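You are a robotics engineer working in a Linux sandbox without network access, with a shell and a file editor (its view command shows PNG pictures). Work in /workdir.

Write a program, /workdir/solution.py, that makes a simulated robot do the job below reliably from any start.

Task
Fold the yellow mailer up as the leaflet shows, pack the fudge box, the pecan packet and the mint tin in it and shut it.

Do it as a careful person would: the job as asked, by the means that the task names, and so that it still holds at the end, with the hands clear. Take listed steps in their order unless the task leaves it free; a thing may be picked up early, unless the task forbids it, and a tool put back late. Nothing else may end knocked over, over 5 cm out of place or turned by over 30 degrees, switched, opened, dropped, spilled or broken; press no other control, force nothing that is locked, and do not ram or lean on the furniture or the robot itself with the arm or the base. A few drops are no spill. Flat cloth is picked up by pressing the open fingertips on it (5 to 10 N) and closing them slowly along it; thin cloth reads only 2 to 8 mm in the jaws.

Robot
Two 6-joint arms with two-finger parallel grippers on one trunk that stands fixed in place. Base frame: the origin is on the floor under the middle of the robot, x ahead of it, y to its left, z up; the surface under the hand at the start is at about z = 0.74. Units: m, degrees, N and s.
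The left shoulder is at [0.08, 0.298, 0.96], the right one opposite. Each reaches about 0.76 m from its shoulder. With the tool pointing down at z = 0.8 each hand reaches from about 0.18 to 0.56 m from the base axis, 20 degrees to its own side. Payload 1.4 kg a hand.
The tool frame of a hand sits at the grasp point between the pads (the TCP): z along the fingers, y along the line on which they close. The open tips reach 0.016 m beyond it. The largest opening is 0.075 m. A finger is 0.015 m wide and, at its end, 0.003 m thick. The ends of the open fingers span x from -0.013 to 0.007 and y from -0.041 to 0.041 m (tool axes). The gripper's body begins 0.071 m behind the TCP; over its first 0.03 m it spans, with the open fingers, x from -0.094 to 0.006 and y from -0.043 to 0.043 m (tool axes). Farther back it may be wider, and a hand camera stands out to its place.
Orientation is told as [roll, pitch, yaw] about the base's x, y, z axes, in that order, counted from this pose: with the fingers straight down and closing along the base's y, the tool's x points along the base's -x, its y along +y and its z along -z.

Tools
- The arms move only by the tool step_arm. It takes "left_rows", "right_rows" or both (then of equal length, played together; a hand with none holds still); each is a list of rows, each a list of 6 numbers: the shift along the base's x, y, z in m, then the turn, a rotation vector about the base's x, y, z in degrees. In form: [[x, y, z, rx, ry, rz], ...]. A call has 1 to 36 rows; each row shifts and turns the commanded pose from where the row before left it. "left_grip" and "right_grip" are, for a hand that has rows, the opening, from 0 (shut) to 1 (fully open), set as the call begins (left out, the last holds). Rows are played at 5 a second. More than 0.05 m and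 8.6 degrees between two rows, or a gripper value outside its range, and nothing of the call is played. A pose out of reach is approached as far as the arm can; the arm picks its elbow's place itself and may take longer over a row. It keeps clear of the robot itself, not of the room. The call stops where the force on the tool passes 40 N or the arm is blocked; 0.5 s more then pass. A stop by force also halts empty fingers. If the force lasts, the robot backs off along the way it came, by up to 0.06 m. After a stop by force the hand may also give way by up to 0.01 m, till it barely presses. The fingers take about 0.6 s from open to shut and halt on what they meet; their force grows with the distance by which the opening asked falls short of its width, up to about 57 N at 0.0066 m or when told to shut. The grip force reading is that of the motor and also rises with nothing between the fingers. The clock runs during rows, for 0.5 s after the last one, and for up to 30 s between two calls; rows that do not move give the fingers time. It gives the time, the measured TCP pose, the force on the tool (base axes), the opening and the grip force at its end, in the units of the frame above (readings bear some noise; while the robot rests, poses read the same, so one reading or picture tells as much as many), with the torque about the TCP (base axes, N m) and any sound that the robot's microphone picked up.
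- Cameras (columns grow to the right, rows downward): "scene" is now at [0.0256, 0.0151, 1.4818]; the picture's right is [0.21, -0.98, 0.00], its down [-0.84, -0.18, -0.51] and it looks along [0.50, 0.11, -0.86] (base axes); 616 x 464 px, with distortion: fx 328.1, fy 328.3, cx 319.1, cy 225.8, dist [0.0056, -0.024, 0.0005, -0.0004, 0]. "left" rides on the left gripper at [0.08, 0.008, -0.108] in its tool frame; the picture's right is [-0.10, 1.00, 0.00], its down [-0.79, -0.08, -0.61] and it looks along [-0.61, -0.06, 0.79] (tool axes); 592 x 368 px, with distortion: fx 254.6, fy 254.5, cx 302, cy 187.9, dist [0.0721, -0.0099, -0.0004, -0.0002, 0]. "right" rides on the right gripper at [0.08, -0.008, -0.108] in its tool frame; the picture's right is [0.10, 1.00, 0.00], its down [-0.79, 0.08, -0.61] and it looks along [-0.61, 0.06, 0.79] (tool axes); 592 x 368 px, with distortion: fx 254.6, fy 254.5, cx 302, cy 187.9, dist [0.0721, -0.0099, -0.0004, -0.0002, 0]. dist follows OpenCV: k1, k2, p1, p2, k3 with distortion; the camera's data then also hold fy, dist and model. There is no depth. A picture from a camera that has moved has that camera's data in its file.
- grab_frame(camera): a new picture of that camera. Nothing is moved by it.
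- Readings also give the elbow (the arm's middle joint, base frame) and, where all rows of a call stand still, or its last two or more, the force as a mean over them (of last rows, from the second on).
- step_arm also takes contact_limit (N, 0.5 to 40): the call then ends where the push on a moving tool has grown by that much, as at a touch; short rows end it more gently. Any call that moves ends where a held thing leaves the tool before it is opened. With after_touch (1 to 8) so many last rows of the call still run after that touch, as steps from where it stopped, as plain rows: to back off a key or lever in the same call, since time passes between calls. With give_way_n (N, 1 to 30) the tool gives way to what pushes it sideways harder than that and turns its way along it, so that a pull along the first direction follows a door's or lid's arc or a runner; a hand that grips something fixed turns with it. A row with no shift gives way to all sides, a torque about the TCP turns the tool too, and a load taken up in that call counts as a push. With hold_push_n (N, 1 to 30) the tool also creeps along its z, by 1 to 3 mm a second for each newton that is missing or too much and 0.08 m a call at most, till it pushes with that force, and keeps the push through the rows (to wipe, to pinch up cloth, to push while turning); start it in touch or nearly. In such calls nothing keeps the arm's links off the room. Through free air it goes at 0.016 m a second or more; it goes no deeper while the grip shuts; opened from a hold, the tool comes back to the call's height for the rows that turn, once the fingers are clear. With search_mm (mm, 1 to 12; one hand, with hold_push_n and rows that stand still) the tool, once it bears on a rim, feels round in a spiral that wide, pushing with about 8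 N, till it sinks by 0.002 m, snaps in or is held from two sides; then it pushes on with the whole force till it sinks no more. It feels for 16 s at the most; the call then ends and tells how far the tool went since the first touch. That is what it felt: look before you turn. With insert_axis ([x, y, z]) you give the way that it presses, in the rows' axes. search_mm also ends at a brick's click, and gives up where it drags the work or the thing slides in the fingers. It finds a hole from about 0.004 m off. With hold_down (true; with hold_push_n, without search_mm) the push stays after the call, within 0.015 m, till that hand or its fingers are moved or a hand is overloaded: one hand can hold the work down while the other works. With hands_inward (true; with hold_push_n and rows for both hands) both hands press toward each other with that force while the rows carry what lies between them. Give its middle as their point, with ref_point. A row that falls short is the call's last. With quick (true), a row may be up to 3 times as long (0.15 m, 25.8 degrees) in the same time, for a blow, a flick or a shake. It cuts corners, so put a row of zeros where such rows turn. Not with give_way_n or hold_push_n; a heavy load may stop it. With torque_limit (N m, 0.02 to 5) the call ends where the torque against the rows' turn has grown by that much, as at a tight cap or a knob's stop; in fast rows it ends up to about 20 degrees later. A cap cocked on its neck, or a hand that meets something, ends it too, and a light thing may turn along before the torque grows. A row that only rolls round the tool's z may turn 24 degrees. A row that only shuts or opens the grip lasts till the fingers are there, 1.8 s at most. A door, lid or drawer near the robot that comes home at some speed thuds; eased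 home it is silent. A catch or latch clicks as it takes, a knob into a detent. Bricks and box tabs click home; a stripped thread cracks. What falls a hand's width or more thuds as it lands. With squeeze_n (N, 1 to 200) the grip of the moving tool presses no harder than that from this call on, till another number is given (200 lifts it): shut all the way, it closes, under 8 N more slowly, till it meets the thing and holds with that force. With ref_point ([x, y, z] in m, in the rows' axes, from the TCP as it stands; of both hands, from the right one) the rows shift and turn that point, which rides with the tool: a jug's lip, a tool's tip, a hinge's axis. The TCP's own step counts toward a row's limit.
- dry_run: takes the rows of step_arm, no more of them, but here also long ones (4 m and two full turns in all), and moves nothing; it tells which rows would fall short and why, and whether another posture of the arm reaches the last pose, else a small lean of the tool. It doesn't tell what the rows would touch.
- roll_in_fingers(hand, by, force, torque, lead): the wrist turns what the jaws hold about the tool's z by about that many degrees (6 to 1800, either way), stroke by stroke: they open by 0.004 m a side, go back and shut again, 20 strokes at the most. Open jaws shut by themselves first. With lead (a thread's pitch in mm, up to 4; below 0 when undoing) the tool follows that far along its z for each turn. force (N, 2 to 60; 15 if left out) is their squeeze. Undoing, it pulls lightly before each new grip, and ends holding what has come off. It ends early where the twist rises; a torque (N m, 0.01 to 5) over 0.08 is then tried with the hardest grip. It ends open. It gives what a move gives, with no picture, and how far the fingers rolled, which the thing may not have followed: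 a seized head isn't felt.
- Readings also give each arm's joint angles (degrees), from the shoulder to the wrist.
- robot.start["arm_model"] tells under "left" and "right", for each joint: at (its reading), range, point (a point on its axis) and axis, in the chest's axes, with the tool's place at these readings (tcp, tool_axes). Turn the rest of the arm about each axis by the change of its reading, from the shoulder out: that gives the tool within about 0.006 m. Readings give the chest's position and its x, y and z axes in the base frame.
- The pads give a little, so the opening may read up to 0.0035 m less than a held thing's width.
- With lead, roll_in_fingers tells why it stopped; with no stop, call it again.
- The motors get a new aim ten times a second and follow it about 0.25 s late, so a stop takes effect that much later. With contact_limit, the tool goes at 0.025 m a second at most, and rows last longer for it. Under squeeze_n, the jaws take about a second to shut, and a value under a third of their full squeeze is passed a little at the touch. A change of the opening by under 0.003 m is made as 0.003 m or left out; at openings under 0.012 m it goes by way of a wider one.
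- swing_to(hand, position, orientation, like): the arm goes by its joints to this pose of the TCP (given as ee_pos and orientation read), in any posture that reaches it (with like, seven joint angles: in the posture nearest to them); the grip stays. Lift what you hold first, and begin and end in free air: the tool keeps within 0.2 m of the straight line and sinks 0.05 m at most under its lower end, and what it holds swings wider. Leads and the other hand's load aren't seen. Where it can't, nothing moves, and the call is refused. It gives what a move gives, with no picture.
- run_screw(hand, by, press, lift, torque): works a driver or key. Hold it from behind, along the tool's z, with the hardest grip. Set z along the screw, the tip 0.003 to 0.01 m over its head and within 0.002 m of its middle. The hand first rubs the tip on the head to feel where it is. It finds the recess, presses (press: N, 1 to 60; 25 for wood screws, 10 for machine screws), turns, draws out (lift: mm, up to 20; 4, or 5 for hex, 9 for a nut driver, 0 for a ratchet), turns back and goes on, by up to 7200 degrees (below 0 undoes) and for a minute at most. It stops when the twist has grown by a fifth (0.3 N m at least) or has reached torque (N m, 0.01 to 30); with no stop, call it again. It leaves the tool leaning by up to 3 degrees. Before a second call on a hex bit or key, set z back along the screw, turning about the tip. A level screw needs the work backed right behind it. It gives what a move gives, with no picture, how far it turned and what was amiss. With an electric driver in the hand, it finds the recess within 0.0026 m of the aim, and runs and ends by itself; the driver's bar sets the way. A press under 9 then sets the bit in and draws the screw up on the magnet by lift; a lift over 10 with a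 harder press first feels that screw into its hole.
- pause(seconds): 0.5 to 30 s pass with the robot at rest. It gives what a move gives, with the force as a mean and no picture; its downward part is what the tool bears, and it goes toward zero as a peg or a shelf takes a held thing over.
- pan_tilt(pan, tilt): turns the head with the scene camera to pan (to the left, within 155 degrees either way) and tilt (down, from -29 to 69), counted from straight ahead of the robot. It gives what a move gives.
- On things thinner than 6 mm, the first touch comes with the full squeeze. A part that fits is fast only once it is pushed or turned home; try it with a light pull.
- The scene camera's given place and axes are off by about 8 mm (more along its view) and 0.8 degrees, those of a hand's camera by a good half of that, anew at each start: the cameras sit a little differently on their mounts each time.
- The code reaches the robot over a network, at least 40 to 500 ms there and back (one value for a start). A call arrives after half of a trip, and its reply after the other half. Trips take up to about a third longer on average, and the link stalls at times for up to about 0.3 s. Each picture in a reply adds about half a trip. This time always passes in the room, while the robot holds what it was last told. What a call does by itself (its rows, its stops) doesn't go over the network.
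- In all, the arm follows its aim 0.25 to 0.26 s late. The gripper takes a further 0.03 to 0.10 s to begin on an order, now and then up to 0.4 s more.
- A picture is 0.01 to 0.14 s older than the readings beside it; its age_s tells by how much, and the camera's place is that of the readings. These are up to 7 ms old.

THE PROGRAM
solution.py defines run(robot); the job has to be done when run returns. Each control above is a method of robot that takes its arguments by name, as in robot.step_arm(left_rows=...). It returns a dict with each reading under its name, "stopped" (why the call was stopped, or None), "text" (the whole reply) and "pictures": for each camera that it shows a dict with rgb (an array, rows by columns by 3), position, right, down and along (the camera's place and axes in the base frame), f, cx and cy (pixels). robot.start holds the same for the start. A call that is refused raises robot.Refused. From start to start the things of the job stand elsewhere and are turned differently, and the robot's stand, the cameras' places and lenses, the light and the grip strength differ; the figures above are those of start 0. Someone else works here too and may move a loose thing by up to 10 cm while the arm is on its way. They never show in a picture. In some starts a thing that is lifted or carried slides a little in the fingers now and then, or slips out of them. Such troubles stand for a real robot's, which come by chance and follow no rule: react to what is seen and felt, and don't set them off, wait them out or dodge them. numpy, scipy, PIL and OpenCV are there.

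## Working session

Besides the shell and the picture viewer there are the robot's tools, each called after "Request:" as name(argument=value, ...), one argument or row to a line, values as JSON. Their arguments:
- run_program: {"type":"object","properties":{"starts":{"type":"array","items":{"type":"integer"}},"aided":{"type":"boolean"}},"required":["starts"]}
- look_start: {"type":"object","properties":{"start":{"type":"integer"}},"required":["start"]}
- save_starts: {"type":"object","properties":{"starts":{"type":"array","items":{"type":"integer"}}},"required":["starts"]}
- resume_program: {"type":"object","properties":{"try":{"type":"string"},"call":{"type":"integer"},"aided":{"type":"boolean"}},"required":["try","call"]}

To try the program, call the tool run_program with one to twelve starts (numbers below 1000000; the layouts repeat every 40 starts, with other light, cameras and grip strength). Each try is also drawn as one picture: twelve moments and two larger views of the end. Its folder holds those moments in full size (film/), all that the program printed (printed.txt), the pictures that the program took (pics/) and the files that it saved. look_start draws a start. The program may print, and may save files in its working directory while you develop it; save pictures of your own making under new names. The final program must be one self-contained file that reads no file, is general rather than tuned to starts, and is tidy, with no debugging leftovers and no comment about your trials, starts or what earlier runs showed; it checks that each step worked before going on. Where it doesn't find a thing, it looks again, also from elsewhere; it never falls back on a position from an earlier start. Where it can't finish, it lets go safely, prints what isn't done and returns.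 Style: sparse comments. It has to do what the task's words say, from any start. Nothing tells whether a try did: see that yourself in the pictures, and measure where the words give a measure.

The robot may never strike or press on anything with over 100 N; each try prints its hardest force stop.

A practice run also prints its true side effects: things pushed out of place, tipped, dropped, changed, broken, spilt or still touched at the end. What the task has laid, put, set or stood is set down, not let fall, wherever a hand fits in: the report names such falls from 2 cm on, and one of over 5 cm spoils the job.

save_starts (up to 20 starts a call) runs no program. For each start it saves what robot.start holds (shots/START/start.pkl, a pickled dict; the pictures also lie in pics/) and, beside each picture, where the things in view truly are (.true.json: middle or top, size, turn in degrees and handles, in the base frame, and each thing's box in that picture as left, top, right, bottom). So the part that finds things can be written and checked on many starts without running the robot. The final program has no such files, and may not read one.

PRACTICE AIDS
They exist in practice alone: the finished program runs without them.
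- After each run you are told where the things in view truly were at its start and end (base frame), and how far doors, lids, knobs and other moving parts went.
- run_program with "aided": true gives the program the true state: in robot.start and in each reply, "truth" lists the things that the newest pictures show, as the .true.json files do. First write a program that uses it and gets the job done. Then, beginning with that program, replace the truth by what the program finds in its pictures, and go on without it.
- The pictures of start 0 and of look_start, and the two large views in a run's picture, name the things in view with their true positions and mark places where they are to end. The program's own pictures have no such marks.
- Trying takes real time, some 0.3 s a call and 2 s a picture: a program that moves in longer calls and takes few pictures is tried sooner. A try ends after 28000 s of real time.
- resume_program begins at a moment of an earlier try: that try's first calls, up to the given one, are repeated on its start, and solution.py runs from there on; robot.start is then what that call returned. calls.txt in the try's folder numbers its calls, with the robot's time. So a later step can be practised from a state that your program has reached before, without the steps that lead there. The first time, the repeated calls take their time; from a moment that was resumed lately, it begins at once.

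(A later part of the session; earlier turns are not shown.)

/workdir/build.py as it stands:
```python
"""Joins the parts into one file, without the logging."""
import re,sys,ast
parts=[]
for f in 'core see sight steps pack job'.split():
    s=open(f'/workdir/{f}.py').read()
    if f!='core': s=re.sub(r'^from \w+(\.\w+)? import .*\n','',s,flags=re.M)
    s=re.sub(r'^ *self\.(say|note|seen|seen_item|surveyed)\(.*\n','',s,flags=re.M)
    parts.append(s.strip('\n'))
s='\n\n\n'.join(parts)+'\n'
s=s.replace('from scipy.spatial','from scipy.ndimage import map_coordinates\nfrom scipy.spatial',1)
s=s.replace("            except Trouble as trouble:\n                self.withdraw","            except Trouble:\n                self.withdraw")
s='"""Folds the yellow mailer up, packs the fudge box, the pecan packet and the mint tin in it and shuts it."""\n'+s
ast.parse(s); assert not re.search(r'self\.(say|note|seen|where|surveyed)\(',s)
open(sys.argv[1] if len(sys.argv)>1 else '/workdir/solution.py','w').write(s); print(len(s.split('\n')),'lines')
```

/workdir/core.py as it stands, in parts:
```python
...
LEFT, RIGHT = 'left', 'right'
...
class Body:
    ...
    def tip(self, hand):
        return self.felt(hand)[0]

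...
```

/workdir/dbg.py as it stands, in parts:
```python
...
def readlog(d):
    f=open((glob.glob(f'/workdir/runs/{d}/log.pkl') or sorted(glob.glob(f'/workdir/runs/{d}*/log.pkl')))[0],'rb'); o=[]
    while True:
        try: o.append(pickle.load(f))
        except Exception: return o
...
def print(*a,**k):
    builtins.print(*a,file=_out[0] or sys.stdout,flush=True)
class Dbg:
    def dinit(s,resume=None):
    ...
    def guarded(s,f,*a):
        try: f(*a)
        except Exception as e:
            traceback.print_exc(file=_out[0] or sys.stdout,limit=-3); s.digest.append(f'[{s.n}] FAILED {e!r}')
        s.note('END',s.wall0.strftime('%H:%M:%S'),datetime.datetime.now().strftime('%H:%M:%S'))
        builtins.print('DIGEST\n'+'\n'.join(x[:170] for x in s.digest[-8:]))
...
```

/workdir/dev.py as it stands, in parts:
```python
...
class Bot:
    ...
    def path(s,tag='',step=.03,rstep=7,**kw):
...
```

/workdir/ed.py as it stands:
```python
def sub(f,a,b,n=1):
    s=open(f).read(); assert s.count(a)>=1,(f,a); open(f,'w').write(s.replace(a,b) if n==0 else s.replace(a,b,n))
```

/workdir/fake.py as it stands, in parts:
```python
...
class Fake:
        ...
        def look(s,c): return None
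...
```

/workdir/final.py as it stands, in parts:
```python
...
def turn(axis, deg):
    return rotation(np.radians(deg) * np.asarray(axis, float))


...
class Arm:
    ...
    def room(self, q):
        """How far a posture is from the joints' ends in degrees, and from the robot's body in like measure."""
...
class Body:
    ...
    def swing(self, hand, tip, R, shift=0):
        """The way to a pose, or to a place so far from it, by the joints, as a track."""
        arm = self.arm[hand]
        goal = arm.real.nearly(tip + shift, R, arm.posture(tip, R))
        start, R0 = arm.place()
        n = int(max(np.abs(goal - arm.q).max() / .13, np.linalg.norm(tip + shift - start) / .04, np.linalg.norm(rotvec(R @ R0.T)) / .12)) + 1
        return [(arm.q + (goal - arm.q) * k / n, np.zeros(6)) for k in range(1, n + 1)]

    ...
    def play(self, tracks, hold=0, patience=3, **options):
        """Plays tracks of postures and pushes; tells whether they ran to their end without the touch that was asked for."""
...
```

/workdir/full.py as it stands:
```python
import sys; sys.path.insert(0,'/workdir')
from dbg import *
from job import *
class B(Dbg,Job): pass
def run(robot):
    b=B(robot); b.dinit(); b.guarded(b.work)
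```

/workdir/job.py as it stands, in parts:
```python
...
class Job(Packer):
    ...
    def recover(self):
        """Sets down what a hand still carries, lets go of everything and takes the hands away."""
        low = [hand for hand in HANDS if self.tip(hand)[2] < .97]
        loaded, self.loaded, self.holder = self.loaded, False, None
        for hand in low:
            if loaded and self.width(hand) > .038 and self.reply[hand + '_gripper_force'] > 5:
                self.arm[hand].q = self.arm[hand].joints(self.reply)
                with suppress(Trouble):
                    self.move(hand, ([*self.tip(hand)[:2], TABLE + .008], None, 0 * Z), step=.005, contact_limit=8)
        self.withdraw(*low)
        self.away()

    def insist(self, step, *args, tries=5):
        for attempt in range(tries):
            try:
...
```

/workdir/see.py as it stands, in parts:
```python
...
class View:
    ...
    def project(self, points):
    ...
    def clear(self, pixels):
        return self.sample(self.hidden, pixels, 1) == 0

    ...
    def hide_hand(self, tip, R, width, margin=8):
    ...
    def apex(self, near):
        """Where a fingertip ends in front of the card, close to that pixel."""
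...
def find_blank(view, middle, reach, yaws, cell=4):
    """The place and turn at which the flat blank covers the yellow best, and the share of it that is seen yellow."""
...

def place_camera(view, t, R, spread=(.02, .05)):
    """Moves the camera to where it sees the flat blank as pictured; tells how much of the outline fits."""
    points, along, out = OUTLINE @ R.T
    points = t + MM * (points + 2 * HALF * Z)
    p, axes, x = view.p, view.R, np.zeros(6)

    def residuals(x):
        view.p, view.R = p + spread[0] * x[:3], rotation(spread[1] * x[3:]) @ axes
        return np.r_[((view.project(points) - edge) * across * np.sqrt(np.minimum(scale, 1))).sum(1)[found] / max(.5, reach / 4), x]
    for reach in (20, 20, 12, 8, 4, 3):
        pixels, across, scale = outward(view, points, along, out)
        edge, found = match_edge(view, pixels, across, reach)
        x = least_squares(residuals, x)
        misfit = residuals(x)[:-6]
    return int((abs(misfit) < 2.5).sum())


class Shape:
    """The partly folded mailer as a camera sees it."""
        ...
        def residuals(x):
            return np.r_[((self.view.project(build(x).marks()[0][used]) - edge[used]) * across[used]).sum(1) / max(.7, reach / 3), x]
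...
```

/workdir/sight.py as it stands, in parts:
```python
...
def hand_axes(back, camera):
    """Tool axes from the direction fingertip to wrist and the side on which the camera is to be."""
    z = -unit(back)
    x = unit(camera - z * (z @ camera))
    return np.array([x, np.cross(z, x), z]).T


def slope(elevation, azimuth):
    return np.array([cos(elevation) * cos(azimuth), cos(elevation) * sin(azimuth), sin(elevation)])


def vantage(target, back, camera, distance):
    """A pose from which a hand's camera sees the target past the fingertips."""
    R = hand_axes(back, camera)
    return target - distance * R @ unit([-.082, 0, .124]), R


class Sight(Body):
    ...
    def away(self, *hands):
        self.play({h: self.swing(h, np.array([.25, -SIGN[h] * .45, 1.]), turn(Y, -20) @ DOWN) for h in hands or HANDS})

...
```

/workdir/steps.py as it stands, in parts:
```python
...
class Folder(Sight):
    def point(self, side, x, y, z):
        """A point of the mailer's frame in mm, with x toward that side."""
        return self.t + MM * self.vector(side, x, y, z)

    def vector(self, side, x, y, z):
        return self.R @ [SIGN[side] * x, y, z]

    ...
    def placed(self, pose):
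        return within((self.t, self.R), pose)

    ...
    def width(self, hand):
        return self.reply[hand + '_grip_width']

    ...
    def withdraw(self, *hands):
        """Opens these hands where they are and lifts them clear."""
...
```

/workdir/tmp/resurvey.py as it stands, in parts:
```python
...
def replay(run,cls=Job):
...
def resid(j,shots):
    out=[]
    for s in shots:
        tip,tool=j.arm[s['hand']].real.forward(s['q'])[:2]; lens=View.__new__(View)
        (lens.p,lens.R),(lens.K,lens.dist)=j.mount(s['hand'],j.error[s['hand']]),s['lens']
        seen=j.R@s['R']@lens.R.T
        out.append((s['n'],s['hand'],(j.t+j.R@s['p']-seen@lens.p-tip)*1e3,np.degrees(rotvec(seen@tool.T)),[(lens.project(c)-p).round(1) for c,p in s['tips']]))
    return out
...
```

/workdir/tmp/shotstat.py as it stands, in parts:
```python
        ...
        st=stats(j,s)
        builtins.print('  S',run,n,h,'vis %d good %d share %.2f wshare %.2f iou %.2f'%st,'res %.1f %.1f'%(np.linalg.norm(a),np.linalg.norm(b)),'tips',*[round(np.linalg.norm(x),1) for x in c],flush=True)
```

View /workdir/tmp/m.png

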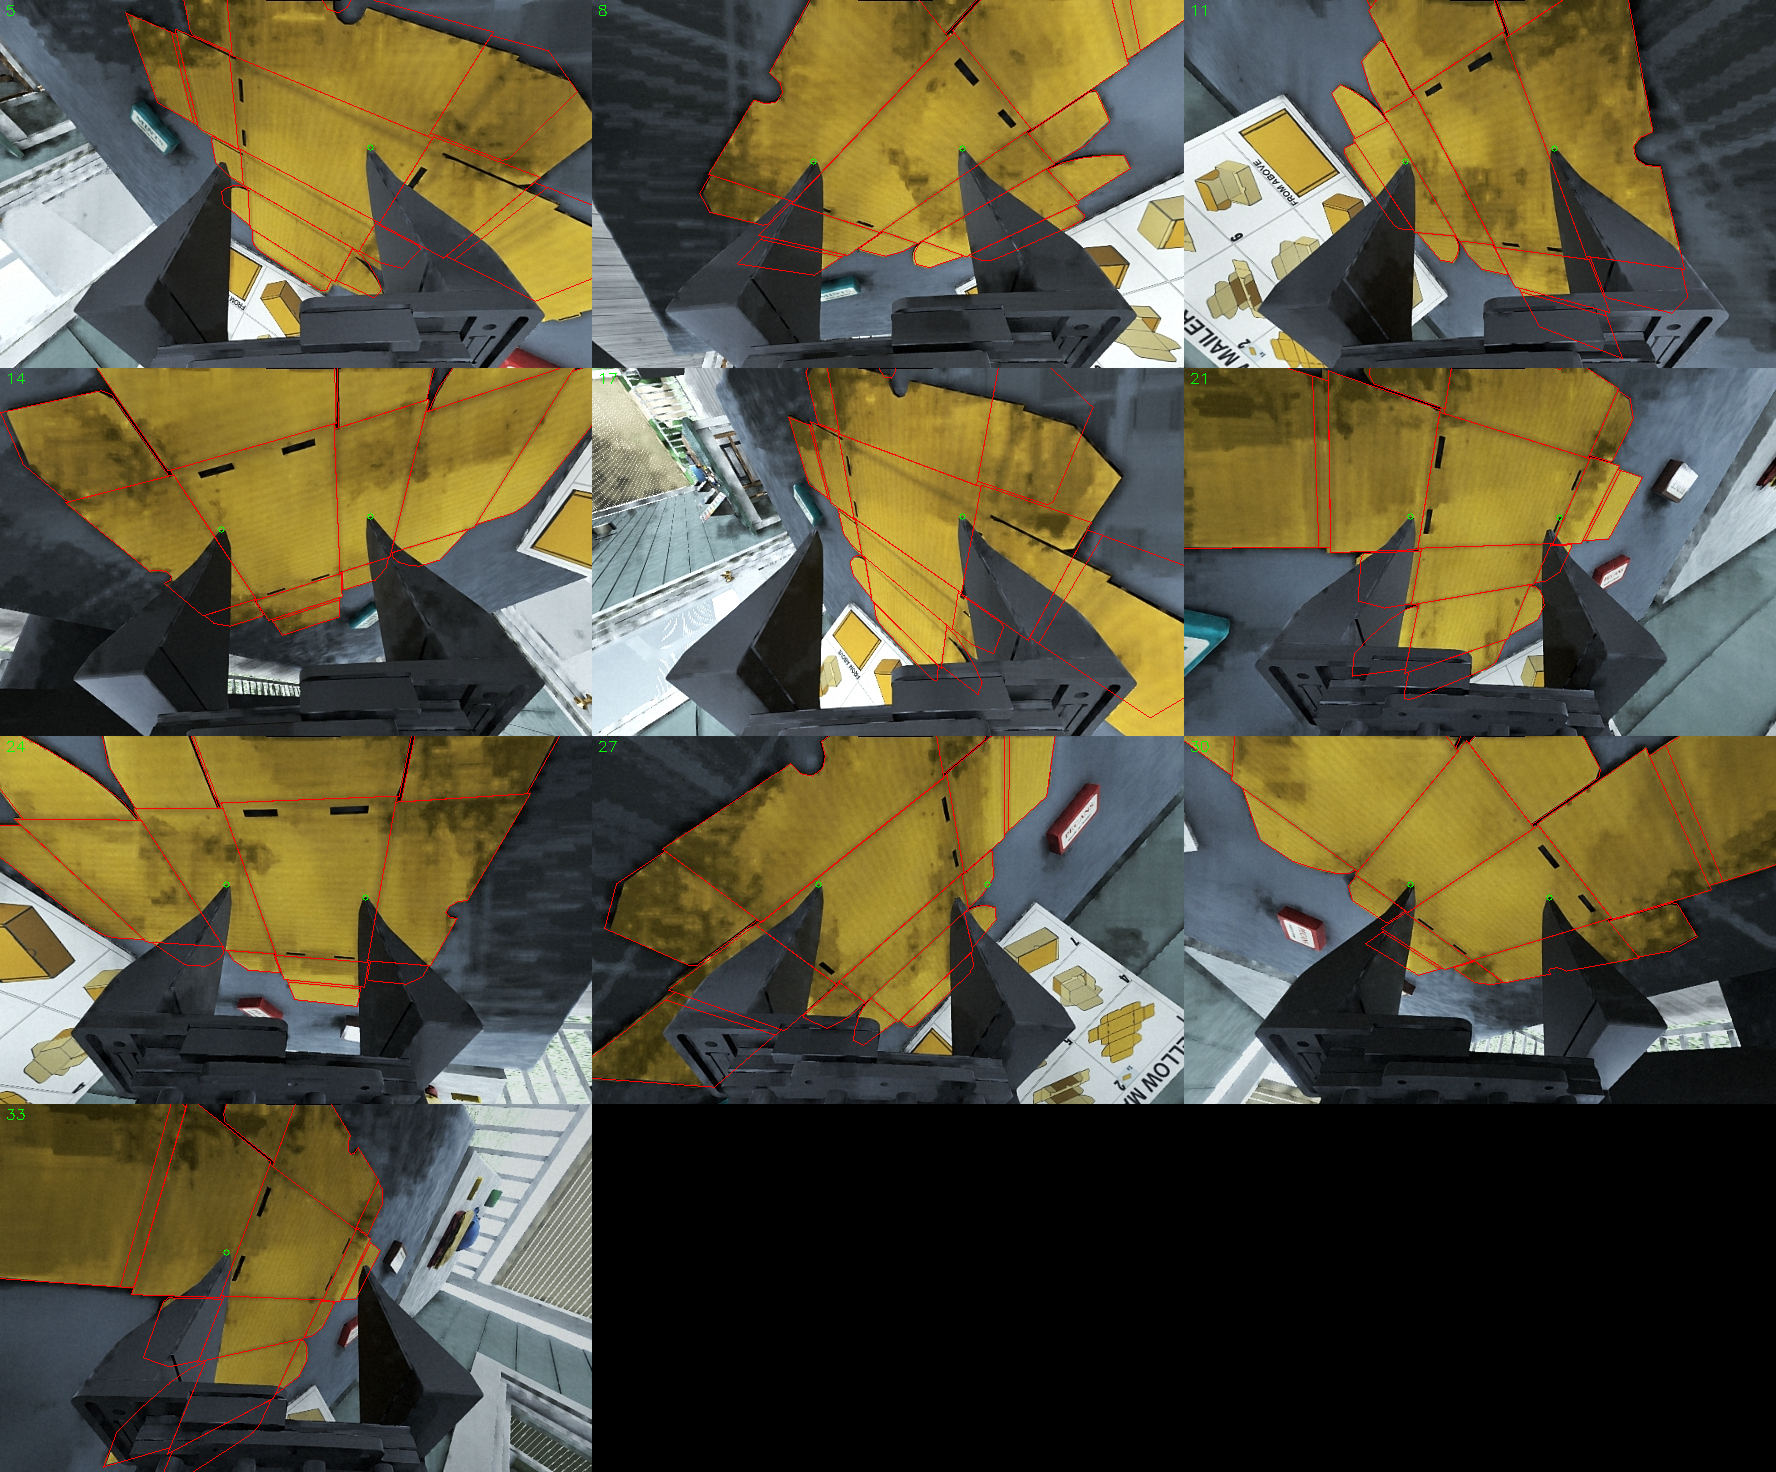

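```bash
cd /workdir && python3 - <<'E'
from ed import sub
sub('see.py','''def place_camera(view, t, R, spread=(.02, .05)):
    """Moves the camera to where it sees the flat blank as pictured; tells how much of the outline fits."""
''','''def place_camera(view, t, R, spread=(.02, .05), first=20):
    """Moves the camera to where it sees the flat blank as pictured; tells what share of the outline in view fits."""
''')
sub('see.py','''    for reach in (20, 20, 12, 8, 4, 3):
''','''    for reach in (first, first, 20, 12, 8, 4, 3):
''')
sub('see.py','''        misfit = residuals(x)[:-6]
    return int((abs(misfit) < 2.5).sum())
''','''        misfit = residuals(x)[:-6]
    weight = scale[:, 0] * view.clear(pixels + 4 * across) * view.clear(pixels - 4 * across) * ((points - view.p) @ view.R[:, 2] > .02)
    fitting = weight[found][abs(misfit) < 2]
    return fitting.sum() / weight.sum() if np.count_nonzero(fitting) >= 75 else 0
''')
E
cat > tmp/shotfit.py <<'E'
import sys; sys.path.insert(0,'/workdir'); sys.path.insert(0,'/workdir/tmp')
from resurvey import *
class J(Job):
    def shoot(self, hand):
        view, width = self.look(hand), self.reply[hand + '_grip_width']
        corners = [np.array([.0065, s * (width / 2 + .001), 0]) for s in ((-1, 1) if width > .01 else (0,))]
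        tips = [(corner, view.apex(view.project(view.tip + view.tool @ corner))) for corner in corners]
        view.hide_hand(view.tip, view.tool, width)
        t, yaw, _ = find_blank(view, self.t, 48, self.yaw() + np.arange(-8, 9, 2))
        R = turn(Z, yaw)
        out=[]
        for (tt,RR) in ((t,R),(self.t,self.R)):
          for first in (20,45):
            v=copy(view); sh=place_camera(v,tt,RR,first=first); out.append((sh,RR.T@(v.p-tt),RR.T@v.R))
        b=max(out,key=lambda o:o[0])
        builtins.print('  T',self.run,hand,*['%.2f'%o[0] for o in out],'|',*['%.1f'%(np.linalg.norm(o[1]-b[1])*1e3) for o in out],flush=True)
        if b[0]>.6: return dict(hand=hand, q=view.q, p=b[1], R=b[2], lens=(view.K, view.dist), tips=[tip for tip in tips if tip[1] is not None],share=b[0])
for run in sys.argv[1:]:
    J.run=run
    try: j,shots,blank=replay(run,J)
    except Exception as e: builtins.print(run,'ERR',repr(e)); continue
    builtins.print(run,len(shots))
    for s,(n,h,a,b,c) in zip(shots,resid(j,shots)):
        builtins.print('  S',run,n,h,'share %.2f'%s['share'],'res %.1f %.1f'%(np.linalg.norm(a),np.linalg.norm(b)),'tips',*[round(np.linalg.norm(x),1) for x in c],flush=True)
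E
R=$(for d in runs/1{06,10,15,18,23}_start*; do [ -f $d/log.pkl ] && basename $d; done); echo $R | wc -w; export OMP_NUM_THREADS=1 OPENBLAS_NUM_THREADS=1; time (echo $R | tr ' ' '\n' | xargs -P2 -n 13 python3 tmp/shotfit.py > tmp/shotfit.txt 2>&1); grep -c '  S' tmp/shotfit.txt; grep ERR tmp/shotfit.txt | head; grep '  S' tmp/shotfit.txt | sort -k6 -n | head -12;  grep '  S' tmp/shotfit.txt | sort -k8 -n -r | head -12; grep '  T' tmp/shotfit.txt | awk '$9>1.5' | head -40
```

```text
51
488
110_start16 ERR IndexError('list index out of range')
  S 115_start33 5 left share 0.71 res 0.7 0.3 tips 26.7 0.1
  S 118_start69 23 right share 0.71 res 1.0 0.2 tips 0.0
  S 110_start23 5 left share 0.73 res 3.1 0.5 tips 0.4
  S 115_start33 18 left share 0.73 res 1.1 0.2 tips 0.6
  S 106_start8 5 left share 0.74 res 5.5 0.6 tips 0.2
  S 115_start29 21 right share 0.74 res 0.8 0.2 tips 0.1
  S 118_start73 17 left share 0.74 res 1.2 0.2 tips 0.4
  S 110_start15 17 left share 0.75 res 0.8 0.3 tips 0.1
  S 110_start18 27 right share 0.75 res 2.3 0.3 tips 0.6
  S 115_start15 17 left share 0.75 res 0.8 0.3 tips 0.0
  S 106_start25 24 right share 0.76 res 1.4 0.5 tips 0.1 0.1
  S 123_start2027 5 left share 0.76 res 1.0 0.3 tips 0.2
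  S 115_start39 30 right share 0.91 res 6.6 0.2 tips 0.4 0.3
  S 106_start8 5 left share 0.74 res 5.5 0.6 tips 0.2
  S 106_start25 27 right share 0.81 res 5.1 0.2 tips 0.2
  S 115_start28 30 right share 0.95 res 4.7 0.4 tips 0.6 0.5
  S 110_start19 14 left share 0.89 res 4.6 0.3 tips 0.2 0.2
  S 106_start25 30 right share 0.89 res 4.6 0.3 tips 0.4 0.2
  S 110_start19 11 left share 0.83 res 4.4 0.2 tips 0.4 0.1
  S 106_start22 30 right share 0.94 res 4.4 0.1 tips 0.1 0.2
  S 118_start41 27 right share 0.88 res 4.3 0.2 tips 0.1
  S 115_start30 30 right share 0.81 res 4.3 0.7 tips 0.6 0.2
  S 123_start2027 11 left share 0.97 res 4.2 0.2 tips 30.7 0.4
  S 110_start20 11 left share 0.89 res 4.2 0.5 tips 0.3
  T 110_start14 left 0.51 0.53 0.59 0.52 | 22.4 38.4 0.0 34.8
  T 110_start18 left 0.83 0.83 0.91 0.91 | 5.1 5.1 0.0 0.0
  T 110_start23 left 0.68 0.73 0.73 0.73 | 6.6 0.2 0.1 0.0
  T 106_start5 right 0.70 0.80 0.80 0.80 | 6.2 0.0 0.0 0.0
  T 115_start16 left 0.75 0.80 0.93 0.93 | 7.2 3.0 0.0 0.0
  T 118_start48 right 0.87 0.87 0.87 0.87 | 2.0 2.0 2.0 0.0
  T 115_start35 left 0.70 0.70 0.91 0.91 | 5.9 5.9 0.0 0.0
  T 123_start2015 left 0.71 0.56 0.83 0.83 | 5.4 19.2 0.0 0.0
  T 118_start41 left 0.95 0.92 0.92 0.95 | 5.9 5.3 5.3 0.0
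real	2m12.073s
user	4m16.748s
sys	0m1.204s
```

```bash
cd /workdir && grep '  T' tmp/shotfit.txt | awk '{a=($4>$6)?$4:$6; b=($5>$7)?$5:$7; if (b>a+.02) print}' | head -20; echo; grep '  T' tmp/shotfit.txt | awk '{if ($4>$6+.02) print}' | head -30;  echo; grep '  T' tmp/shotfit.txt | awk '{a=($4>$6)?$4:$6; if (a<.7) print}'; grep 2015 tmp/shotfit.txt;  grep 2027 tmp/shotfit.txt
```

```text
  T 110_start19 right 0.86 0.86 0.86 0.91 | 0.2 0.2 0.2 0.0
  T 106_start22 right 0.93 0.93 0.93 0.96 | 0.1 0.1 0.1 0.0
  T 115_start39 left 0.93 0.93 0.93 0.98 | 0.2 0.2 0.2 0.0
  T 118_start41 left 0.87 0.91 0.84 0.91 | 0.3 0.0 0.4 0.0

  T 106_start2 right 0.78 0.77 0.00 0.78 | 0.0 0.1 10.3 0.0
  T 106_start22 left 0.89 0.86 0.86 0.86 | 0.0 0.4 0.4 0.4
  T 118_start43 left 0.92 0.92 0.77 0.92 | 0.0 0.0 5.7 0.0
  T 118_start41 left 0.95 0.92 0.92 0.95 | 5.9 5.3 5.3 0.0
  T 118_start41 left 0.87 0.91 0.84 0.91 | 0.3 0.0 0.4 0.0

  T 106_start1 left 0.00 0.00 0.00 0.00 | 0.0 0.0 0.1 0.2
  T 110_start14 left 0.51 0.53 0.59 0.52 | 22.4 38.4 0.0 34.8
  T 110_start14 right 0.00 0.00 0.00 0.00 | 0.0 32.8 75.7 1.3
  T 115_start29 left 0.57 0.57 0.57 0.56 | 0.0 0.0 0.0 0.0
  T 123_start2015 left 0.71 0.56 0.83 0.83 | 5.4 19.2 0.0 0.0
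  T 123_start2015 left 0.92 0.92 0.92 0.92 | 0.0 0.0 0.0 0.0
  T 123_start2015 left 0.98 0.98 0.98 0.98 | 0.0 0.0 0.0 0.0
  T 123_start2015 left 0.87 0.87 0.87 0.87 | 0.0 0.0 0.0 0.0
  T 123_start2015 left 0.83 0.82 0.82 0.82 | 0.0 0.0 0.1 0.0
  T 123_start2015 right 0.98 0.98 0.98 0.98 | 0.0 0.0 0.0 0.0
  T 123_start2015 right 0.89 0.89 0.89 0.89 | 0.0 0.0 0.0 0.0
  T 123_start2015 right 0.85 0.85 0.85 0.85 | 0.0 0.0 0.0 0.0
  T 123_start2015 right 0.97 0.97 0.97 0.97 | 0.0 0.0 0.0 0.0
  T 123_start2015 right 0.98 0.98 0.98 0.98 | 0.0 0.0 0.0 0.0
123_start2015 10
  S 123_start2015 5 left share 0.83 res 0.6 0.1 tips 0.6
  S 123_start2015 8 left share 0.92 res 1.5 0.2 tips 0.1 0.0
  S 123_start2015 11 left share 0.98 res 1.7 0.2 tips 0.3 0.3
  S 123_start2015 14 left share 0.87 res 2.6 0.3 tips 0.2 0.2
  S 123_start2015 17 left share 0.83 res 0.9 0.4 tips 0.2
  S 123_start2015 21 right share 0.98 res 1.6 0.2 tips 0.2 15.5
  S 123_start2015 24 right share 0.89 res 1.8 0.3 tips 0.1 0.3
  S 123_start2015 27 right share 0.85 res 2.4 0.5 tips 0.4 32.1
  S 123_start2015 30 right share 0.97 res 3.1 0.2 tips 0.2 0.3
  S 123_start2015 33 right share 0.98 res 0.5 0.3 tips 0.2
  T 123_start2027 left 0.76 0.76 0.76 0.76 | 0.0 0.0 0.0 0.1
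  T 123_start2027 left 0.89 0.89 0.89 0.89 | 0.0 0.0 0.0 0.0
  T 123_start2027 left 0.97 0.97 0.97 0.97 | 0.3 0.3 0.0 0.0
  T 123_start2027 left 0.83 0.83 0.83 0.83 | 0.0 0.0 0.0 0.0
  T 123_start2027 left 0.86 0.86 0.86 0.86 | 0.0 0.0 0.0 0.0
  T 123_start2027 right 0.86 0.86 0.86 0.86 | 0.0 0.0 0.0 0.0
  T 123_start2027 right 0.88 0.88 0.88 0.88 | 0.0 0.0 0.0 0.0
  T 123_start2027 right 0.97 0.97 0.96 0.97 | 0.0 0.0 1.1 0.0
  T 123_start2027 right 0.88 0.88 0.87 0.87 | 0.0 0.0 0.0 0.0
  T 123_start2027 right 0.85 0.85 0.85 0.85 | 0.0 0.0 0.0 0.0
123_start2027 10
  S 123_start2027 5 left share 0.76 res 1.0 0.3 tips 0.2
  S 123_start2027 8 left share 0.89 res 1.5 0.5 tips 0.3 0.3
  S 123_start2027 11 left share 0.97 res 4.2 0.2 tips 30.7 0.4
  S 123_start2027 14 left share 0.83 res 2.2 0.1 tips 0.6 0.4
  S 123_start2027 17 left share 0.86 res 1.7 0.2 tips 0.2
  S 123_start2027 21 right share 0.86 res 1.0 0.2 tips 0.0
  S 123_start2027 24 right share 0.88 res 1.2 0.3 tips 0.1 0.2
  S 123_start2027 27 right share 0.97 res 2.7 0.1 tips 0.2 31.4
  S 123_start2027 30 right share 0.88 res 3.4 0.2 tips 0.5 0.2
  S 123_start2027 33 right share 0.85 res 1.1 0.4 tips 1.1
```

```bash
cd /workdir && python3 - <<'E'
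from ed import sub
sub('see.py','spread=(.02, .05), first=20):','spread=(.02, .05)):')
sub('see.py','(first, first, 20, 12, 8, 4, 3)','(20, 20, 20, 12, 8, 4, 3)')
sub('sight.py','''        R = turn(Z, yaw)
        if place_camera(view, t, R) >= 80:
            return dict(''','''        fits = (copy(view), t, turn(Z, yaw)), (copy(view), self.t, self.R)
        share, view, t, R = max(((place_camera(*fit), *fit) for fit in fits), key=lambda fit: fit[0])
        if share > .65:
            return dict(''')
E
python3 tmp/resurvey.py 123_start2015 | head -12; grep -n "TROUBLE\|FAILED\|blocked\|stopped" runs/123_start2027/dbg.txt | head -20; tail -30 runs/123_start2027/dbg.txt | cut -c1-220; cat runs/122_start2027/printed.txt; tail -12 runs/122_start2027/calls.txt | cut -c1-260
```

```text
123_start2015
  5 left [-0.4 -0.1 -0.4] [-0.  -0.   0.1] [-0.4  0.5]
  8 left [-0.3  1.5  0.3] [-0.1  0.   0.2] [ 0.1 -0.1] [-0.  0.]
  11 left [-1.3 -1.2 -0.2] [-0.   0.2 -0.2] [0.2 0.2] [-0.1 -0.3]
  14 left [ 2.3 -0.1  1.1] [0.1 0.2 0. ] [-0.1 -0.2] [ 0.  -0.2]
  17 left [-0.2 -0.3 -0.8] [ 0.1 -0.3 -0.1] [0.1 0.2]
  21 right [-0.9  1.1  0.8] [-0.1  0.   0.2] [0.2 0.1] [-10.1  11.8]
  24 right [ 0.3 -1.8  0. ] [ 0.2  0.2 -0.1] [-0.   0.1] [ 0.  -0.3]
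  27 right [-1.6  0.8 -1.5] [-0.  -0.4 -0.3] [0.2 0.3] [-29.6  12.4]
  30 right [3.  0.2 0.2] [ 0.1  0.1 -0.1] [-0.1 -0.2] [ 0.1 -0.3]
  33 right [ 0.2 -0.3  0.3] [-0.1 -0.   0.3] [0.1 0.2]
14:[47] 83s TROUBLE clear_table the fudge box is not in the fingers park>pick>check_load
36:[83] 143s TROUBLE clear_table the pecan packet does not come down park
37:  <84> stopped in row 2 (left hand): the force on the tool changed by as much as was asked; the commanded pose now lies on the row's line, as far along as the tool got
283:  <539>  stopped in row 22 (left hand): the arm was blocked; the commanded pose is now the measured one
284:[539] 980s TROUBLE shut stopped in row 22 (left hand): the arm was blocked; the commanded pose is now the measured one brace>hover>play
285:  <544>  stopped in row 19 (left hand): the arm was blocked; the commanded pose is now the measured one
294:    raise Trouble(stopped)
295:core.Trouble: stopped in row 22 (left hand): the arm was blocked; the commanded pose is now the measured one
307:    raise Trouble(stopped)
308:core.Trouble: stopped in row 19 (left hand): the arm was blocked; the commanded pose is now the measured one
[538] see q0.89 err(0.9,-0.3,-0.4) moved 3/1 lw~88 rw~88 | M[0.438, 0.011, 0.741] y-87 t0 
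[538] wings  | M[0.438, 0.011, 0.741] y-87 t0 
[538] 974s STEP shut
  <539>  stopped in row 22 (left hand): the arm was blocked; the commanded pose is now the measured one
[539] 980s TROUBLE shut stopped in row 22 (left hand): the arm was blocked; the commanded pose is now the measured one brace>hover>play
  <544>  stopped in row 19 (left hand): the arm was blocked; the commanded pose is now the measured one
Traceback (most recent call last):
  File "/workdir/job.py", line 79, in brace
    self.hover(LEFT, tip, R, 0, self.vector(LEFT, -.006, .02, .1))
    ~~~~~~~~~~^^^^^^^^^^^^^^^^^^^^^^^^^^^^^^^^^^^^^^^^^^^^^^^^^^^^
  File "/workdir/steps.py", line 76, in hover
    self.play({hand: self.swing(hand, tip, R, shift)}, **{hand + '_grip': width / .075})
    ~~~~~~~~~^^^^^^^^^^^^^^^^^^^^^^^^^^^^^^^^^^^^^^^^^^^^^^^^^^^^^^^^^^^^^^^^^^^^^^^^^^^
  File "/workdir/core.py", line 279, in play
    raise Trouble(stopped)
core.Trouble: stopped in row 22 (left hand): the arm was blocked; the commanded pose is now the measured one

During handling of the above exception, another exception occurred:

Traceback (most recent call last):
  File "/workdir/job.py", line 192, in recover
    self.away()
    ~~~~~~~~~^^
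  File "/workdir/sight.py", line 76, in away
    self.play({h: self.swing(h, np.array([.25, -SIGN[h] * .45, 1.]), turn(Y, -20) @ DOWN) for h in hands or HANDS})
    ~~~~~~~~~^^^^^^^^^^^^^^^^^^^^^^^^^^^^^^^^^^^^^^^^^^^^^^^^^^^^^^^^^^^^^^^^^^^^^^^^^^^^^^^^^^^^^^^^^^^^^^^^^^^^^^
  File "/workdir/core.py", line 279, in play
    raise Trouble(stopped)
core.Trouble: stopped in row 19 (left hand): the arm was blocked; the commanded pose is now the measured one
[544] 990s END 10:35:23 10:51:59
Stopped: stopped in row 18 (left hand): the arm was blocked; the commanded pose is now the measured one. Not done: tuck the flap in and shut the lid.
509 917.3 s step_arm
510 920.4 s step_arm
511 923.6 s step_arm
512 927.2 s step_arm
513 927.3 s grab_frame
514 933.6 s step_arm
515 934.6 s step_arm
516 936.3 s step_arm
517 937.5 s step_arm
518 938.8 s step_arm
519 943.6 s step_arm
520 944.4 s step_arm
```

```bash
cd /workdir && cat > tmp/q.py <<'E'
import sys; sys.path.insert(0,'/workdir')
from dbg import *
from job import *
L=readlog('123_start2027')
for e in L:
    if e['n']>=536 and e['name']!='state':
        d=e['d']; r=d['reply']; a=d['arm']['left']
        builtins.print(e['n'],e['name'],'read',r['left_joint angles'],'plan',np.degrees(a.q).round(0),r['left_ee_pos'],len(e['args'].get('left_rows',[])),r['left_force'],r['left_elbow'])
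builtins.print(np.degrees(a.real.low),np.degrees(a.real.high))
# brace hover elbow across runs, old vs new shift
import glob
for run in sorted(os.path.basename(x) for x in glob.glob('runs/1[12][0-9]_start*') if os.path.exists(x+'/log.pkl')):
    L=readlog(run)
    es=[e for e in L if e['name']=='state' and e['args']=='STEP' and e['d']['angles']['left wing']>80 and e['d']['angles']['lid']>50]
    if not es: continue
    j=Job.__new__(Job); j.__dict__.update(es[0]['d'])
    tip, R = j.placed((MM * np.array([30, 87, 3]), hand_axes(slope(50, 182), -X)))
    o=[]
    for sh in ((-.006,.02,.1),(.035,.012,.095),(.05,.015,.08),(0,0,0),(-.006,.012,.022)):
        try: tr=j.swing(LEFT,tip,R,j.vector(LEFT,*sh)); o.append('%5.1f/%3.0f'%(np.degrees(tr[-1][0][2]),j.arm[LEFT].room(tr[-1][0])))
        except Trouble: o.append('  X')
    builtins.print(run,j.lay().round(3),*o)
E
python3 tmp/q.py
```

```text
536 step_arm read [11.3, 28.9, 0.0, 78.0, 70.4, 59.3, -73.5] plan [ 11.  28.  78.  71.  59. -75.] [0.441, 0.1743, 0.9387] 13 [0.2, -0.1, -1.0] [0.205, 0.2711, 1.1909]
537 step_arm read [-42.2, -12.8, 0.0, 107.1, 75.6, 80.1, -39.2] plan [-42. -12. 107.  75.  80. -39.] [0.2232, 0.4465, 1.0139] 15 [0.9, 0.7, 1.0] [0.032, 0.2741, 1.217]
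538 grab_frame read [-42.2, -12.8, 0.0, 107.1, 75.6, 80.1, -39.2] plan [-42. -12. 107.  75.  80. -39.] [0.2232, 0.4465, 1.0139] 0 [0.9, 0.7, 1.0] [0.032, 0.2741, 1.217]
539 step_arm read [26.6, 75.0, 0.0, 19.0, 69.1, 59.0, -54.0] plan [ 26.  78.  13.  71.  59. -54.] [0.5423, -0.0035, 0.8389] 22 [1.4, -1.0, -0.6] [0.3061, 0.1772, 1.0279]
540 step_arm read [26.6, 75.0, 0.0, 18.9, 69.2, 59.0, -54.0] plan [ 27.  76.  17.  70.  59. -54.] [0.5423, -0.0035, 0.839] 2 [1.0, -0.8, -0.2] [0.3061, 0.1772, 1.0279]
541 step_arm read [26.7, 74.8, 0.0, 19.6, 68.7, 59.0, -54.0] plan [ 27.  76.  17.  70.  59. -54.] [0.542, -0.004, 0.8384] 4 [1.0, -0.3, -0.6] [0.305, 0.177, 1.0289]
542 step_arm read [24.8, 71.9, 0.0, 23.4, 70.7, 58.8, -55.7] plan [ 25.  70.  23.  71.  58. -56.] [0.5395, 0.0184, 0.845] 2 [1.4, -0.6, -0.5] [0.3059, 0.1871, 1.042]
543 step_arm read [24.6, 66.3, 0.0, 20.7, 73.4, 58.6, -53.7] plan [ 25.  71.  13.  79.  59. -54.] [0.5432, 0.017, 0.9087] 3 [0.0, -0.5, -0.6] [0.2978, 0.191, 1.0659]
544 step_arm read [-42.0, -12.9, 0.0, 108.8, 73.3, 80.2, -38.7] plan [-42. -12. 107.  75.  80. -39.] [0.2259, 0.4481, 1.0067] 19 [-0.6, -0.5, -1.4] [0.0309, 0.274, 1.2168]
[-148.  -88.    2.  -88.    2. -118.] [173. 118. 175.  88. 178. 118.]
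110_start10 [ 0.456  0.005 -2.525]  13.5/ -9  35.7/ 13  39.7/ 17  47.9/ 25  34.4/ 11
110_start13 [ 0.451 -0.003 -0.839]  13.5/ -9  42.8/ 20  46.6/ 24  52.2/ 29  40.6/ 18
110_start18 [ 0.452 -0.003 -0.522]  13.1/-10  42.8/ 20  46.6/ 24  51.7/ 29  40.2/ 17
110_start19 [ 0.457 -0.002  4.728]  21.4/ -2  50.7/ 28  54.7/ 32  56.5/ 34  46.3/ 23
110_start20 [ 0.457 -0.     0.956]  13.6/ -9  43.3/ 20  47.2/ 24  51.3/ 28  39.5/ 17
110_start21 [0.451 0.001 1.084]  13.6/ -9  46.7/ 24  50.3/ 27  54.6/ 32  44.2/ 21
110_start23 [ 0.451 -0.002  1.175]  14.2/ -9  46.9/ 24  50.5/ 28  54.6/ 32  44.1/ 21
110_start24 [ 0.443 -0.002  1.032]  32.4/  9  52.5/ 30  55.7/ 33  59.3/ 36  50.2/ 27
110_start26 [ 0.451 -0.001  1.728]  23.6/  1  49.5/ 27  53.1/ 30  56.5/ 33  46.5/ 24
115_start15 [0.45  0.003 1.343]  22.7/ -0  49.0/ 26  52.5/ 30  56.6/ 34  46.5/ 24
115_start16 [0.453 0.005 1.281]  13.2/-10  46.8/ 24  50.4/ 28  54.6/ 32  44.1/ 21
115_start27 [0.449 0.002 2.767]  28.4/  5  50.8/ 28  54.3/ 31  57.4/ 34  47.8/ 25
115_start28 [ 0.45  -0.001 -0.261]  13.4/ -9  45.2/ 22  48.7/ 26  53.8/ 31  43.1/ 20
115_start30 [ 0.452 -0.002  1.726]  15.9/ -7  48.4/ 25  52.2/ 29  55.7/ 33  45.1/ 22
115_start31 [ 0.451 -0.002  0.01 ]  13.0/-10  44.6/ 22  48.3/ 25  53.1/ 30  42.1/ 19
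115_start32 [0.444 0.    1.715]  32.2/  9  53.4/ 30  56.8/ 34  60.0/ 35  50.7/ 28
115_start34 [ 0.451 -0.004  0.368]  13.0/-10  44.8/ 22  48.6/ 26  53.1/ 30  42.1/ 19
115_start35 [0.444 0.    2.817]  39.0/ 16  57.1/ 34  60.3/ 37  62.8/ 35  54.2/ 31
118_start40 [0.449 0.001 1.558]  26.8/  4  50.5/ 28  53.9/ 31  57.4/ 34  47.6/ 25
118_start41 [ 0.451 -0.003 -1.046]  13.1/-10  40.4/ 17  44.4/ 22  50.4/ 27  38.2/ 15
118_start42 [ 0.45  -0.001  2.576]  27.8/  5  51.6/ 29  55.2/ 32  57.9/ 35  48.2/ 25
118_start43 [ 0.452 -0.001  2.625]  23.4/  0  49.9/ 27  53.6/ 31  56.3/ 33  46.3/ 23
118_start47 [ 0.451 -0.003 -0.631]  13.1/-10  42.7/ 20  46.5/ 24  51.7/ 29  40.2/ 17
118_start49 [ 0.449 -0.     2.664]  28.8/  6  51.8/ 29  55.4/ 32  57.9/ 35  48.3/ 25
118_start69 [ 0.45  -0.001 -1.085]  12.8/-10  42.9/ 20  46.5/ 24  52.0/ 29  40.8/ 18
118_start73 [ 0.446 -0.002 -0.083]  17.6/ -5  48.1/ 25  51.7/ 29  56.2/ 33  45.9/ 23
118_start76 [ 0.452 -0.001  0.687]  13.9/ -9  45.9/ 23  49.6/ 27  54.0/ 31  43.0/ 20
118_start77 [0.451 0.004 1.502]  23.1/  0  49.2/ 26  52.7/ 30  56.6/ 34  46.6/ 24
118_start78 [0.455 0.001 0.573]  14.3/ -9  44.3/ 21  48.1/ 25  52.8/ 30  41.3/ 18
123_start2010 [0.454 0.002 1.148]  14.2/ -9  46.5/ 24  50.1/ 27  54.1/ 31  43.4/ 20
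123_start2027 [ 0.452 -0.     1.076]  13.0/-10  45.3/ 22  49.1/ 26  53.3/ 30  42.5/ 20
```

```bash
cd /workdir && python3 - <<'E'
from ed import sub
sub('job.py','self.vector(LEFT, -.006, .02, .1))','self.vector(LEFT, .035, .015, .095))')
sub('job.py','''        self.withdraw(*low)
        self.away()
''','''        self.withdraw(*low)
        for _ in range(2):
            with suppress(Trouble):
                return self.away()
''')
E
cat > tmp/q.py <<'E'
import sys; sys.path.insert(0,'/workdir')
from dbg import *
from job import *
L=readlog('123_start2010'); last=None
for e in L:
    if e['name']=='state': continue
    for t in e['d']['reply'].get('truth',[]):
        if 'ear' in t['name'] or t['name']=='yellow mailer':
            if e['n']>300 and e['name']=='grab_frame': builtins.print(e['n'],e['args'],{k:v for k,v in t.items() if k in('name','angle','turn','moved','parts','joints','tilt')} )
builtins.print(e['n']); builtins.print(str(L[-1]['d']['reply']['truth'])[:1500])
E
python3 tmp/q.py | tail -30 | cut -c1-1500; cat dev.py | head -40; ls runs/123_start2010 | grep -v pkl
```

```text
452 {'camera': 'right'} {'name': 'yellow mailer', 'tilt': 0}
452 {'camera': 'right'} {'name': 'yellow mailer right front ear'}
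452 {'camera': 'right'} {'name': 'yellow mailer right back ear'}
459 {'camera': 'scene'} {'name': 'yellow mailer', 'tilt': 0}
459 {'camera': 'scene'} {'name': 'yellow mailer right front ear'}
459 {'camera': 'scene'} {'name': 'yellow mailer right back ear'}
467 {'camera': 'scene'} {'name': 'yellow mailer', 'tilt': 0}
468 {'camera': 'scene'} {'name': 'yellow mailer', 'tilt': 0}
470 {'camera': 'scene'} {'name': 'yellow mailer', 'tilt': 0}
470 {'camera': 'scene'} {'name': 'yellow mailer left back ear'}
470 {'camera': 'scene'} {'name': 'yellow mailer right back ear'}
470 {'camera': 'scene'} {'name': 'yellow mailer right front ear'}
488 {'camera': 'scene'} {'name': 'yellow mailer', 'tilt': 0}
497 {'camera': 'right'} {'name': 'yellow mailer', 'tilt': 0}
497 {'camera': 'right'} {'name': 'yellow mailer right back ear'}
497 {'camera': 'right'} {'name': 'yellow mailer right front ear'}
506 {'camera': 'right'} {'name': 'yellow mailer', 'tilt': 0}
506 {'camera': 'right'} {'name': 'yellow mailer right back ear'}
506 {'camera': 'right'} {'name': 'yellow mailer right front ear'}
529 {'camera': 'right'} {'name': 'yellow mailer', 'tilt': 0}
529 {'camera': 'right'} {'name': 'yellow mailer right back ear'}
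529 {'camera': 'right'} {'name': 'yellow mailer right front ear'}
556 {'camera': 'right'} {'name': 'yellow mailer', 'tilt': 0}
556 {'camera': 'right'} {'name': 'yellow mailer right back ear'}
556 {'camera': 'right'} {'name': 'yellow mailer right front ear'}
565 {'camera': 'right'} {'name': 'yellow mailer', 'tilt': 0}
565 {'camera': 'right'} {'name': 'yellow mailer right back ear'}
565 {'camera': 'right'} {'name': 'yellow mailer right front ear'}
568
[{'name': 'yellow mailer', 'centre': [0.448, 0.006, 0.741], 'size': [0.186, 0.108, 0.003], 'yaw': -83.0, 'tilt': 0, 'foot_top_z': [0.74, 0.743]}, {'name': 'pecan packet', 'centre': [0.451, 0.004, 0.769], 'size': [0.075, 0.05, 0.017], 'yaw': -173.0, 'tilt': 0, 'foot_top_z': [0.761, 0.778]}]
import numpy as np, time, json, pickle, os
from scipy.spatial.transform import Rotation as Rot
np.set_printoptions(precision=4,suppress=True,linewidth=200)
R0=np.diag([-1.,1,-1])
H=('left','right')
def ori2R(o): return Rot.from_euler('xyz',o,degrees=True).as_matrix()@R0
def R2ori(R): return Rot.from_matrix(R@R0).as_euler('xyz',degrees=True)
def rv(R): return Rot.from_matrix(R).as_rotvec(degrees=True)
def rot(axis,deg): return Rot.from_rotvec(np.array(axis,float)/np.linalg.norm(axis)*np.radians(deg)).as_matrix()
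X,Y,Z=np.eye(3)
TIP=np.array([-0.002,0,0.016])
SH={'front wall':'F','back wall':'B','left front ear':'lfe','right front ear':'rfe','left back ear':'lbe','right back ear':'rbe','left outer wall':'lo','left wall top':'lt','left inner wall':'li','right outer wall':'ro','right wall top':'rt','right inner wall':'ri','lid':'L','left lid wing':'lw','right lid wing':'rw','tuck flap':'T'}
def tsum(r):
    s=''
    T={t['name']:t for t in r.get('truth',[])}
    m=T.get('yellow mailer')
    if m: s+=f"M{m['centre']} y{m['yaw']:.0f} t{m['tilt']} "
    if m:
        c=np.array(m['centre']); Rm=rot(Z,m['yaw'])
        for side,sg in (('left',-1),('right',1)):
            for w,e in (('back',1),('front',-1)):
                t=T.get(f'yellow mailer {side} {w} ear')
                if t and f'yellow mailer {w} wall' not in T:
                    a=Rm.T@t['axis']*-sg*e; T[f'yellow mailer {w} wall']=dict(now=np.degrees(np.arctan2(a[2],e*a[1])))
            t=T.get(f'yellow mailer {side} inner wall'); o=T.get(f'yellow mailer {side} outer wall')
            if t and o and f'yellow mailer {side} wall top' not in T:
                d=Rm.T@(np.array(t['centre'])-t['pivot']); T[f'yellow mailer {side} wall top']=dict(now=(np.degrees(np.arctan2(d[2],sg*d[0]))-t['now']-o['now']+90)%360-90)
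    for n,k in SH.items():
        t=T.get('yellow mailer '+n)
        if t and abs(t['now'])>=1: s+=f"{k}={t['now']:.{1 if k[1:] in ('o','t','i') and t['now']>60 else 0}f} "
    return s
from kin import *
def readlog(d):
    import glob
    f=open(glob.glob(f'/workdir/runs/{d}*/log.pkl')[0],'rb'); o=[]
    while True:
        try: o.append(pickle.load(f))
        except EOFError: return o
class Bot:
    def __init__(s,robot,resume=None):
calls.txt
dbg.txt
film
film.png
pics
printed.txt
solution.py
```

```bash
cd /workdir && tail -3 runs/123_start2010/calls.txt; cat tmp/shut_wrap.py; cat > solution.py <<'E'
import sys; sys.path.insert(0,'/workdir')
from dbg import *
from job import *
class B(Dbg,Job):
    def peek(s):
        for (x,y,z),(el,az),cam in (((90,-20,50),(60,0),(1,0,0)),((90,-50,40),(40,-60),(0,-1,1)),((90,-50,40),(55,-30),(0,-1,0)),((90,0,40),(45,20),(1,0,1)),((90,20,50),(60,40),(0,1,0))):
            try:
                s.play({LEFT:s.swing(LEFT,*vantage(s.point(LEFT,x,y,z),s.vector(LEFT,*slope(el,az)),s.vector(LEFT,*cam),.11))},3,left_grip=1)
            except Trouble as e:
                builtins.print('skip',e); continue
            s.look(LEFT)
            builtins.print([(t['name'][14:],t.get('now')) for t in s.reply['truth'] if 'left' in t['name']])
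            s.away(LEFT)
def run(robot):
    b=B(robot); b.dinit(('123_start2010',568)); b.guarded(b.peek)
E
```

```text
566 997.3 s step_arm
567 1000.4 s step_arm
568 1004.6 s step_arm
import sys; sys.path.insert(0,'/workdir')
from dbg import *
from job import *
class B(Dbg,Job):
    def go(self):
        self.shut()
def run(robot):
    b=B(robot); b.dinit([('093_start0',421),('093_start3',494),('093_start7',423)]); b.guarded(b.go)
```

Request:
resume_program(
  try="123_start2010",
  call=568,
  aided=true,
)

```text
start 2010: the program ran to its end; ended at 1024 s after 9 calls; force stops 0; side effects: none; picture: runs/124_start2010/film.png
truly, at the start (base frame, m): yellow mailer middle [0.457, 0.037, 0.741], turned -83.0 degrees; fudge box middle [0.641, 0.367, 0.749], turned -85.0 degrees; yellow mailer inside top [0.461, 0.038, 0.743], turned -83.0 degrees; pecan packet middle [0.54, 0.277, 0.748], turned 72.0 degrees; mint tin middle [0.457, -0.327, 0.748], turned -22.0 degrees; yellow mailer right front ear middle [0.386, -0.086, 0.741], turned to -0.0 degrees (shut 90.0, open 0.0); yellow mailer front wall middle [0.371, 0.027, 0.741], turned to 0.0 degrees (shut 90.0, open 0.0); yellow mailer right outer wall middle [0.472, -0.088, 0.741], turned to -0.0 degrees (shut 90.0, open 0.0); yellow mailer left front ear middle [0.359, 0.14, 0.741], turned to -0.0 degrees (shut 90.0, open 0.0); yellow mailer right wall top middle [0.476, -0.123, 0.741], turned to 0.0 degrees (shut 90.0, open 0.0); yellow mailer right inner wall middle [0.48, -0.158, 0.741], turned to 0.0 degrees (shut 90.0, open 0.0); yellow mailer left outer wall middle [0.442, 0.163, 0.741], turned to -0.0 degrees (shut 90.0, open 0.0); yellow mailer right back ear middle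 [0.555, -0.065, 0.741], turned to 0.0 degrees (shut 90.0, open 0.0); yellow mailer back wall middle [0.543, 0.048, 0.741], turned to -0.0 degrees (shut 90.0, open 0.0); yellow mailer left wall top middle [0.438, 0.198, 0.741], turned to 0.0 degrees (shut 90.0, open 0.0); yellow mailer left inner wall middle [0.434, 0.233, 0.741], turned to 0.0 degrees (shut 90.0, open 0.0)
truly, at the end (base frame, m): yellow mailer middle [0.448, 0.006, 0.741], turned -83.0 degrees
truly, parts that move: yellow mailer right front ear turns from 90 (shut) to 0 (open) degrees: -0 at the start, -5.8 to 146.5 on the way, 89.5 at the end; yellow mailer front wall turns from 90 (shut) to 0 (open) degrees: 0 at the start, -0.5 to 140.7 on the way, 89.3 at the end; yellow mailer right outer wall turns from 90 (shut) to 0 (open) degrees: -0 at the start, -2.2 to 90.4 on the way, 89.6 at the end; yellow mailer left front ear turns from 90 (shut) to 0 (open) degrees: -0 at the start, -14.9 to 148.4 on the way, 89.5 at the end; yellow mailer right wall top turns from 90 (shut) to 0 (open) degrees: 0 at the start, -4.8 to 99.2 on the way, 92.7 at the end; yellow mailer right inner wall turns from 90 (shut) to 0 (open) degrees: 0 at the start, -0.8 to 111.2 on the way, 86.7 at the end; yellow mailer left outer wall turns from 90 (shut) to 0 (open) degrees: -0 at the start, -0.7 to 90.5 on the way, 89.6 at the end; yellow mailer right back ear turns from 90 (shut) to 0 (open) degrees: 0 at the start, -5.6 to 144.8 on the way, 89.5 at the end
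[('left wall top', 92.2), ('left outer wall', 89.6), ('left front ear', 89.5), ('left inner wall', 87.1), ('left lid wing', 89.1), ('left back ear', 89.5)]
skip the left hand cannot reach [0.32  0.069 0.857]
[('left front ear', 89.5), ('left wall top', 92.2), ('left outer wall', 89.6), ('left inner wall', 87.1), ('left lid wing', 89.1), ('left back ear', 89.5)]
[('left wall top', 92.2), ('left outer wall', 89.6), ('left front ear', 89.5), ('left lid wing', 89.1), ('left inner wall', 87.1), ('left back ear', 89.5)]
skip the left hand cannot reach [0.551 0.121 0.852]
DIGEST
[577] 1024s END 11:21:32 11:21:47 | M[0.448, 0.006, 0.741] y-83 t0
```

```bash
cd /workdir && cp full.py solution.py && (SEEDS='[None]' timeout 500 python3 fake.py 3 15 2>&1 | tail -8); python3 build.py && wc -l solution.py && python3 -m pyflakes solution.py 2>&1 | head; cp solution.py tmp/final_125.py
```

```text
3 None 770s cpu9 422 [ 0.41 -0.    8.  ]; park peca [0.51 0.44]; lead f; lead f; lead b
15 None 798s cpu13 436 [  0.39   0.08 -19.  ]; park mint [ 0.41 -0.38]; lead f; lead f; lead b; lead b; rake pecan packet[-0.11  0.    0.  ]; park peca [0.51 0.32]
1829 lines
1828 solution.py
python3.13: No module named pyflakes
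```

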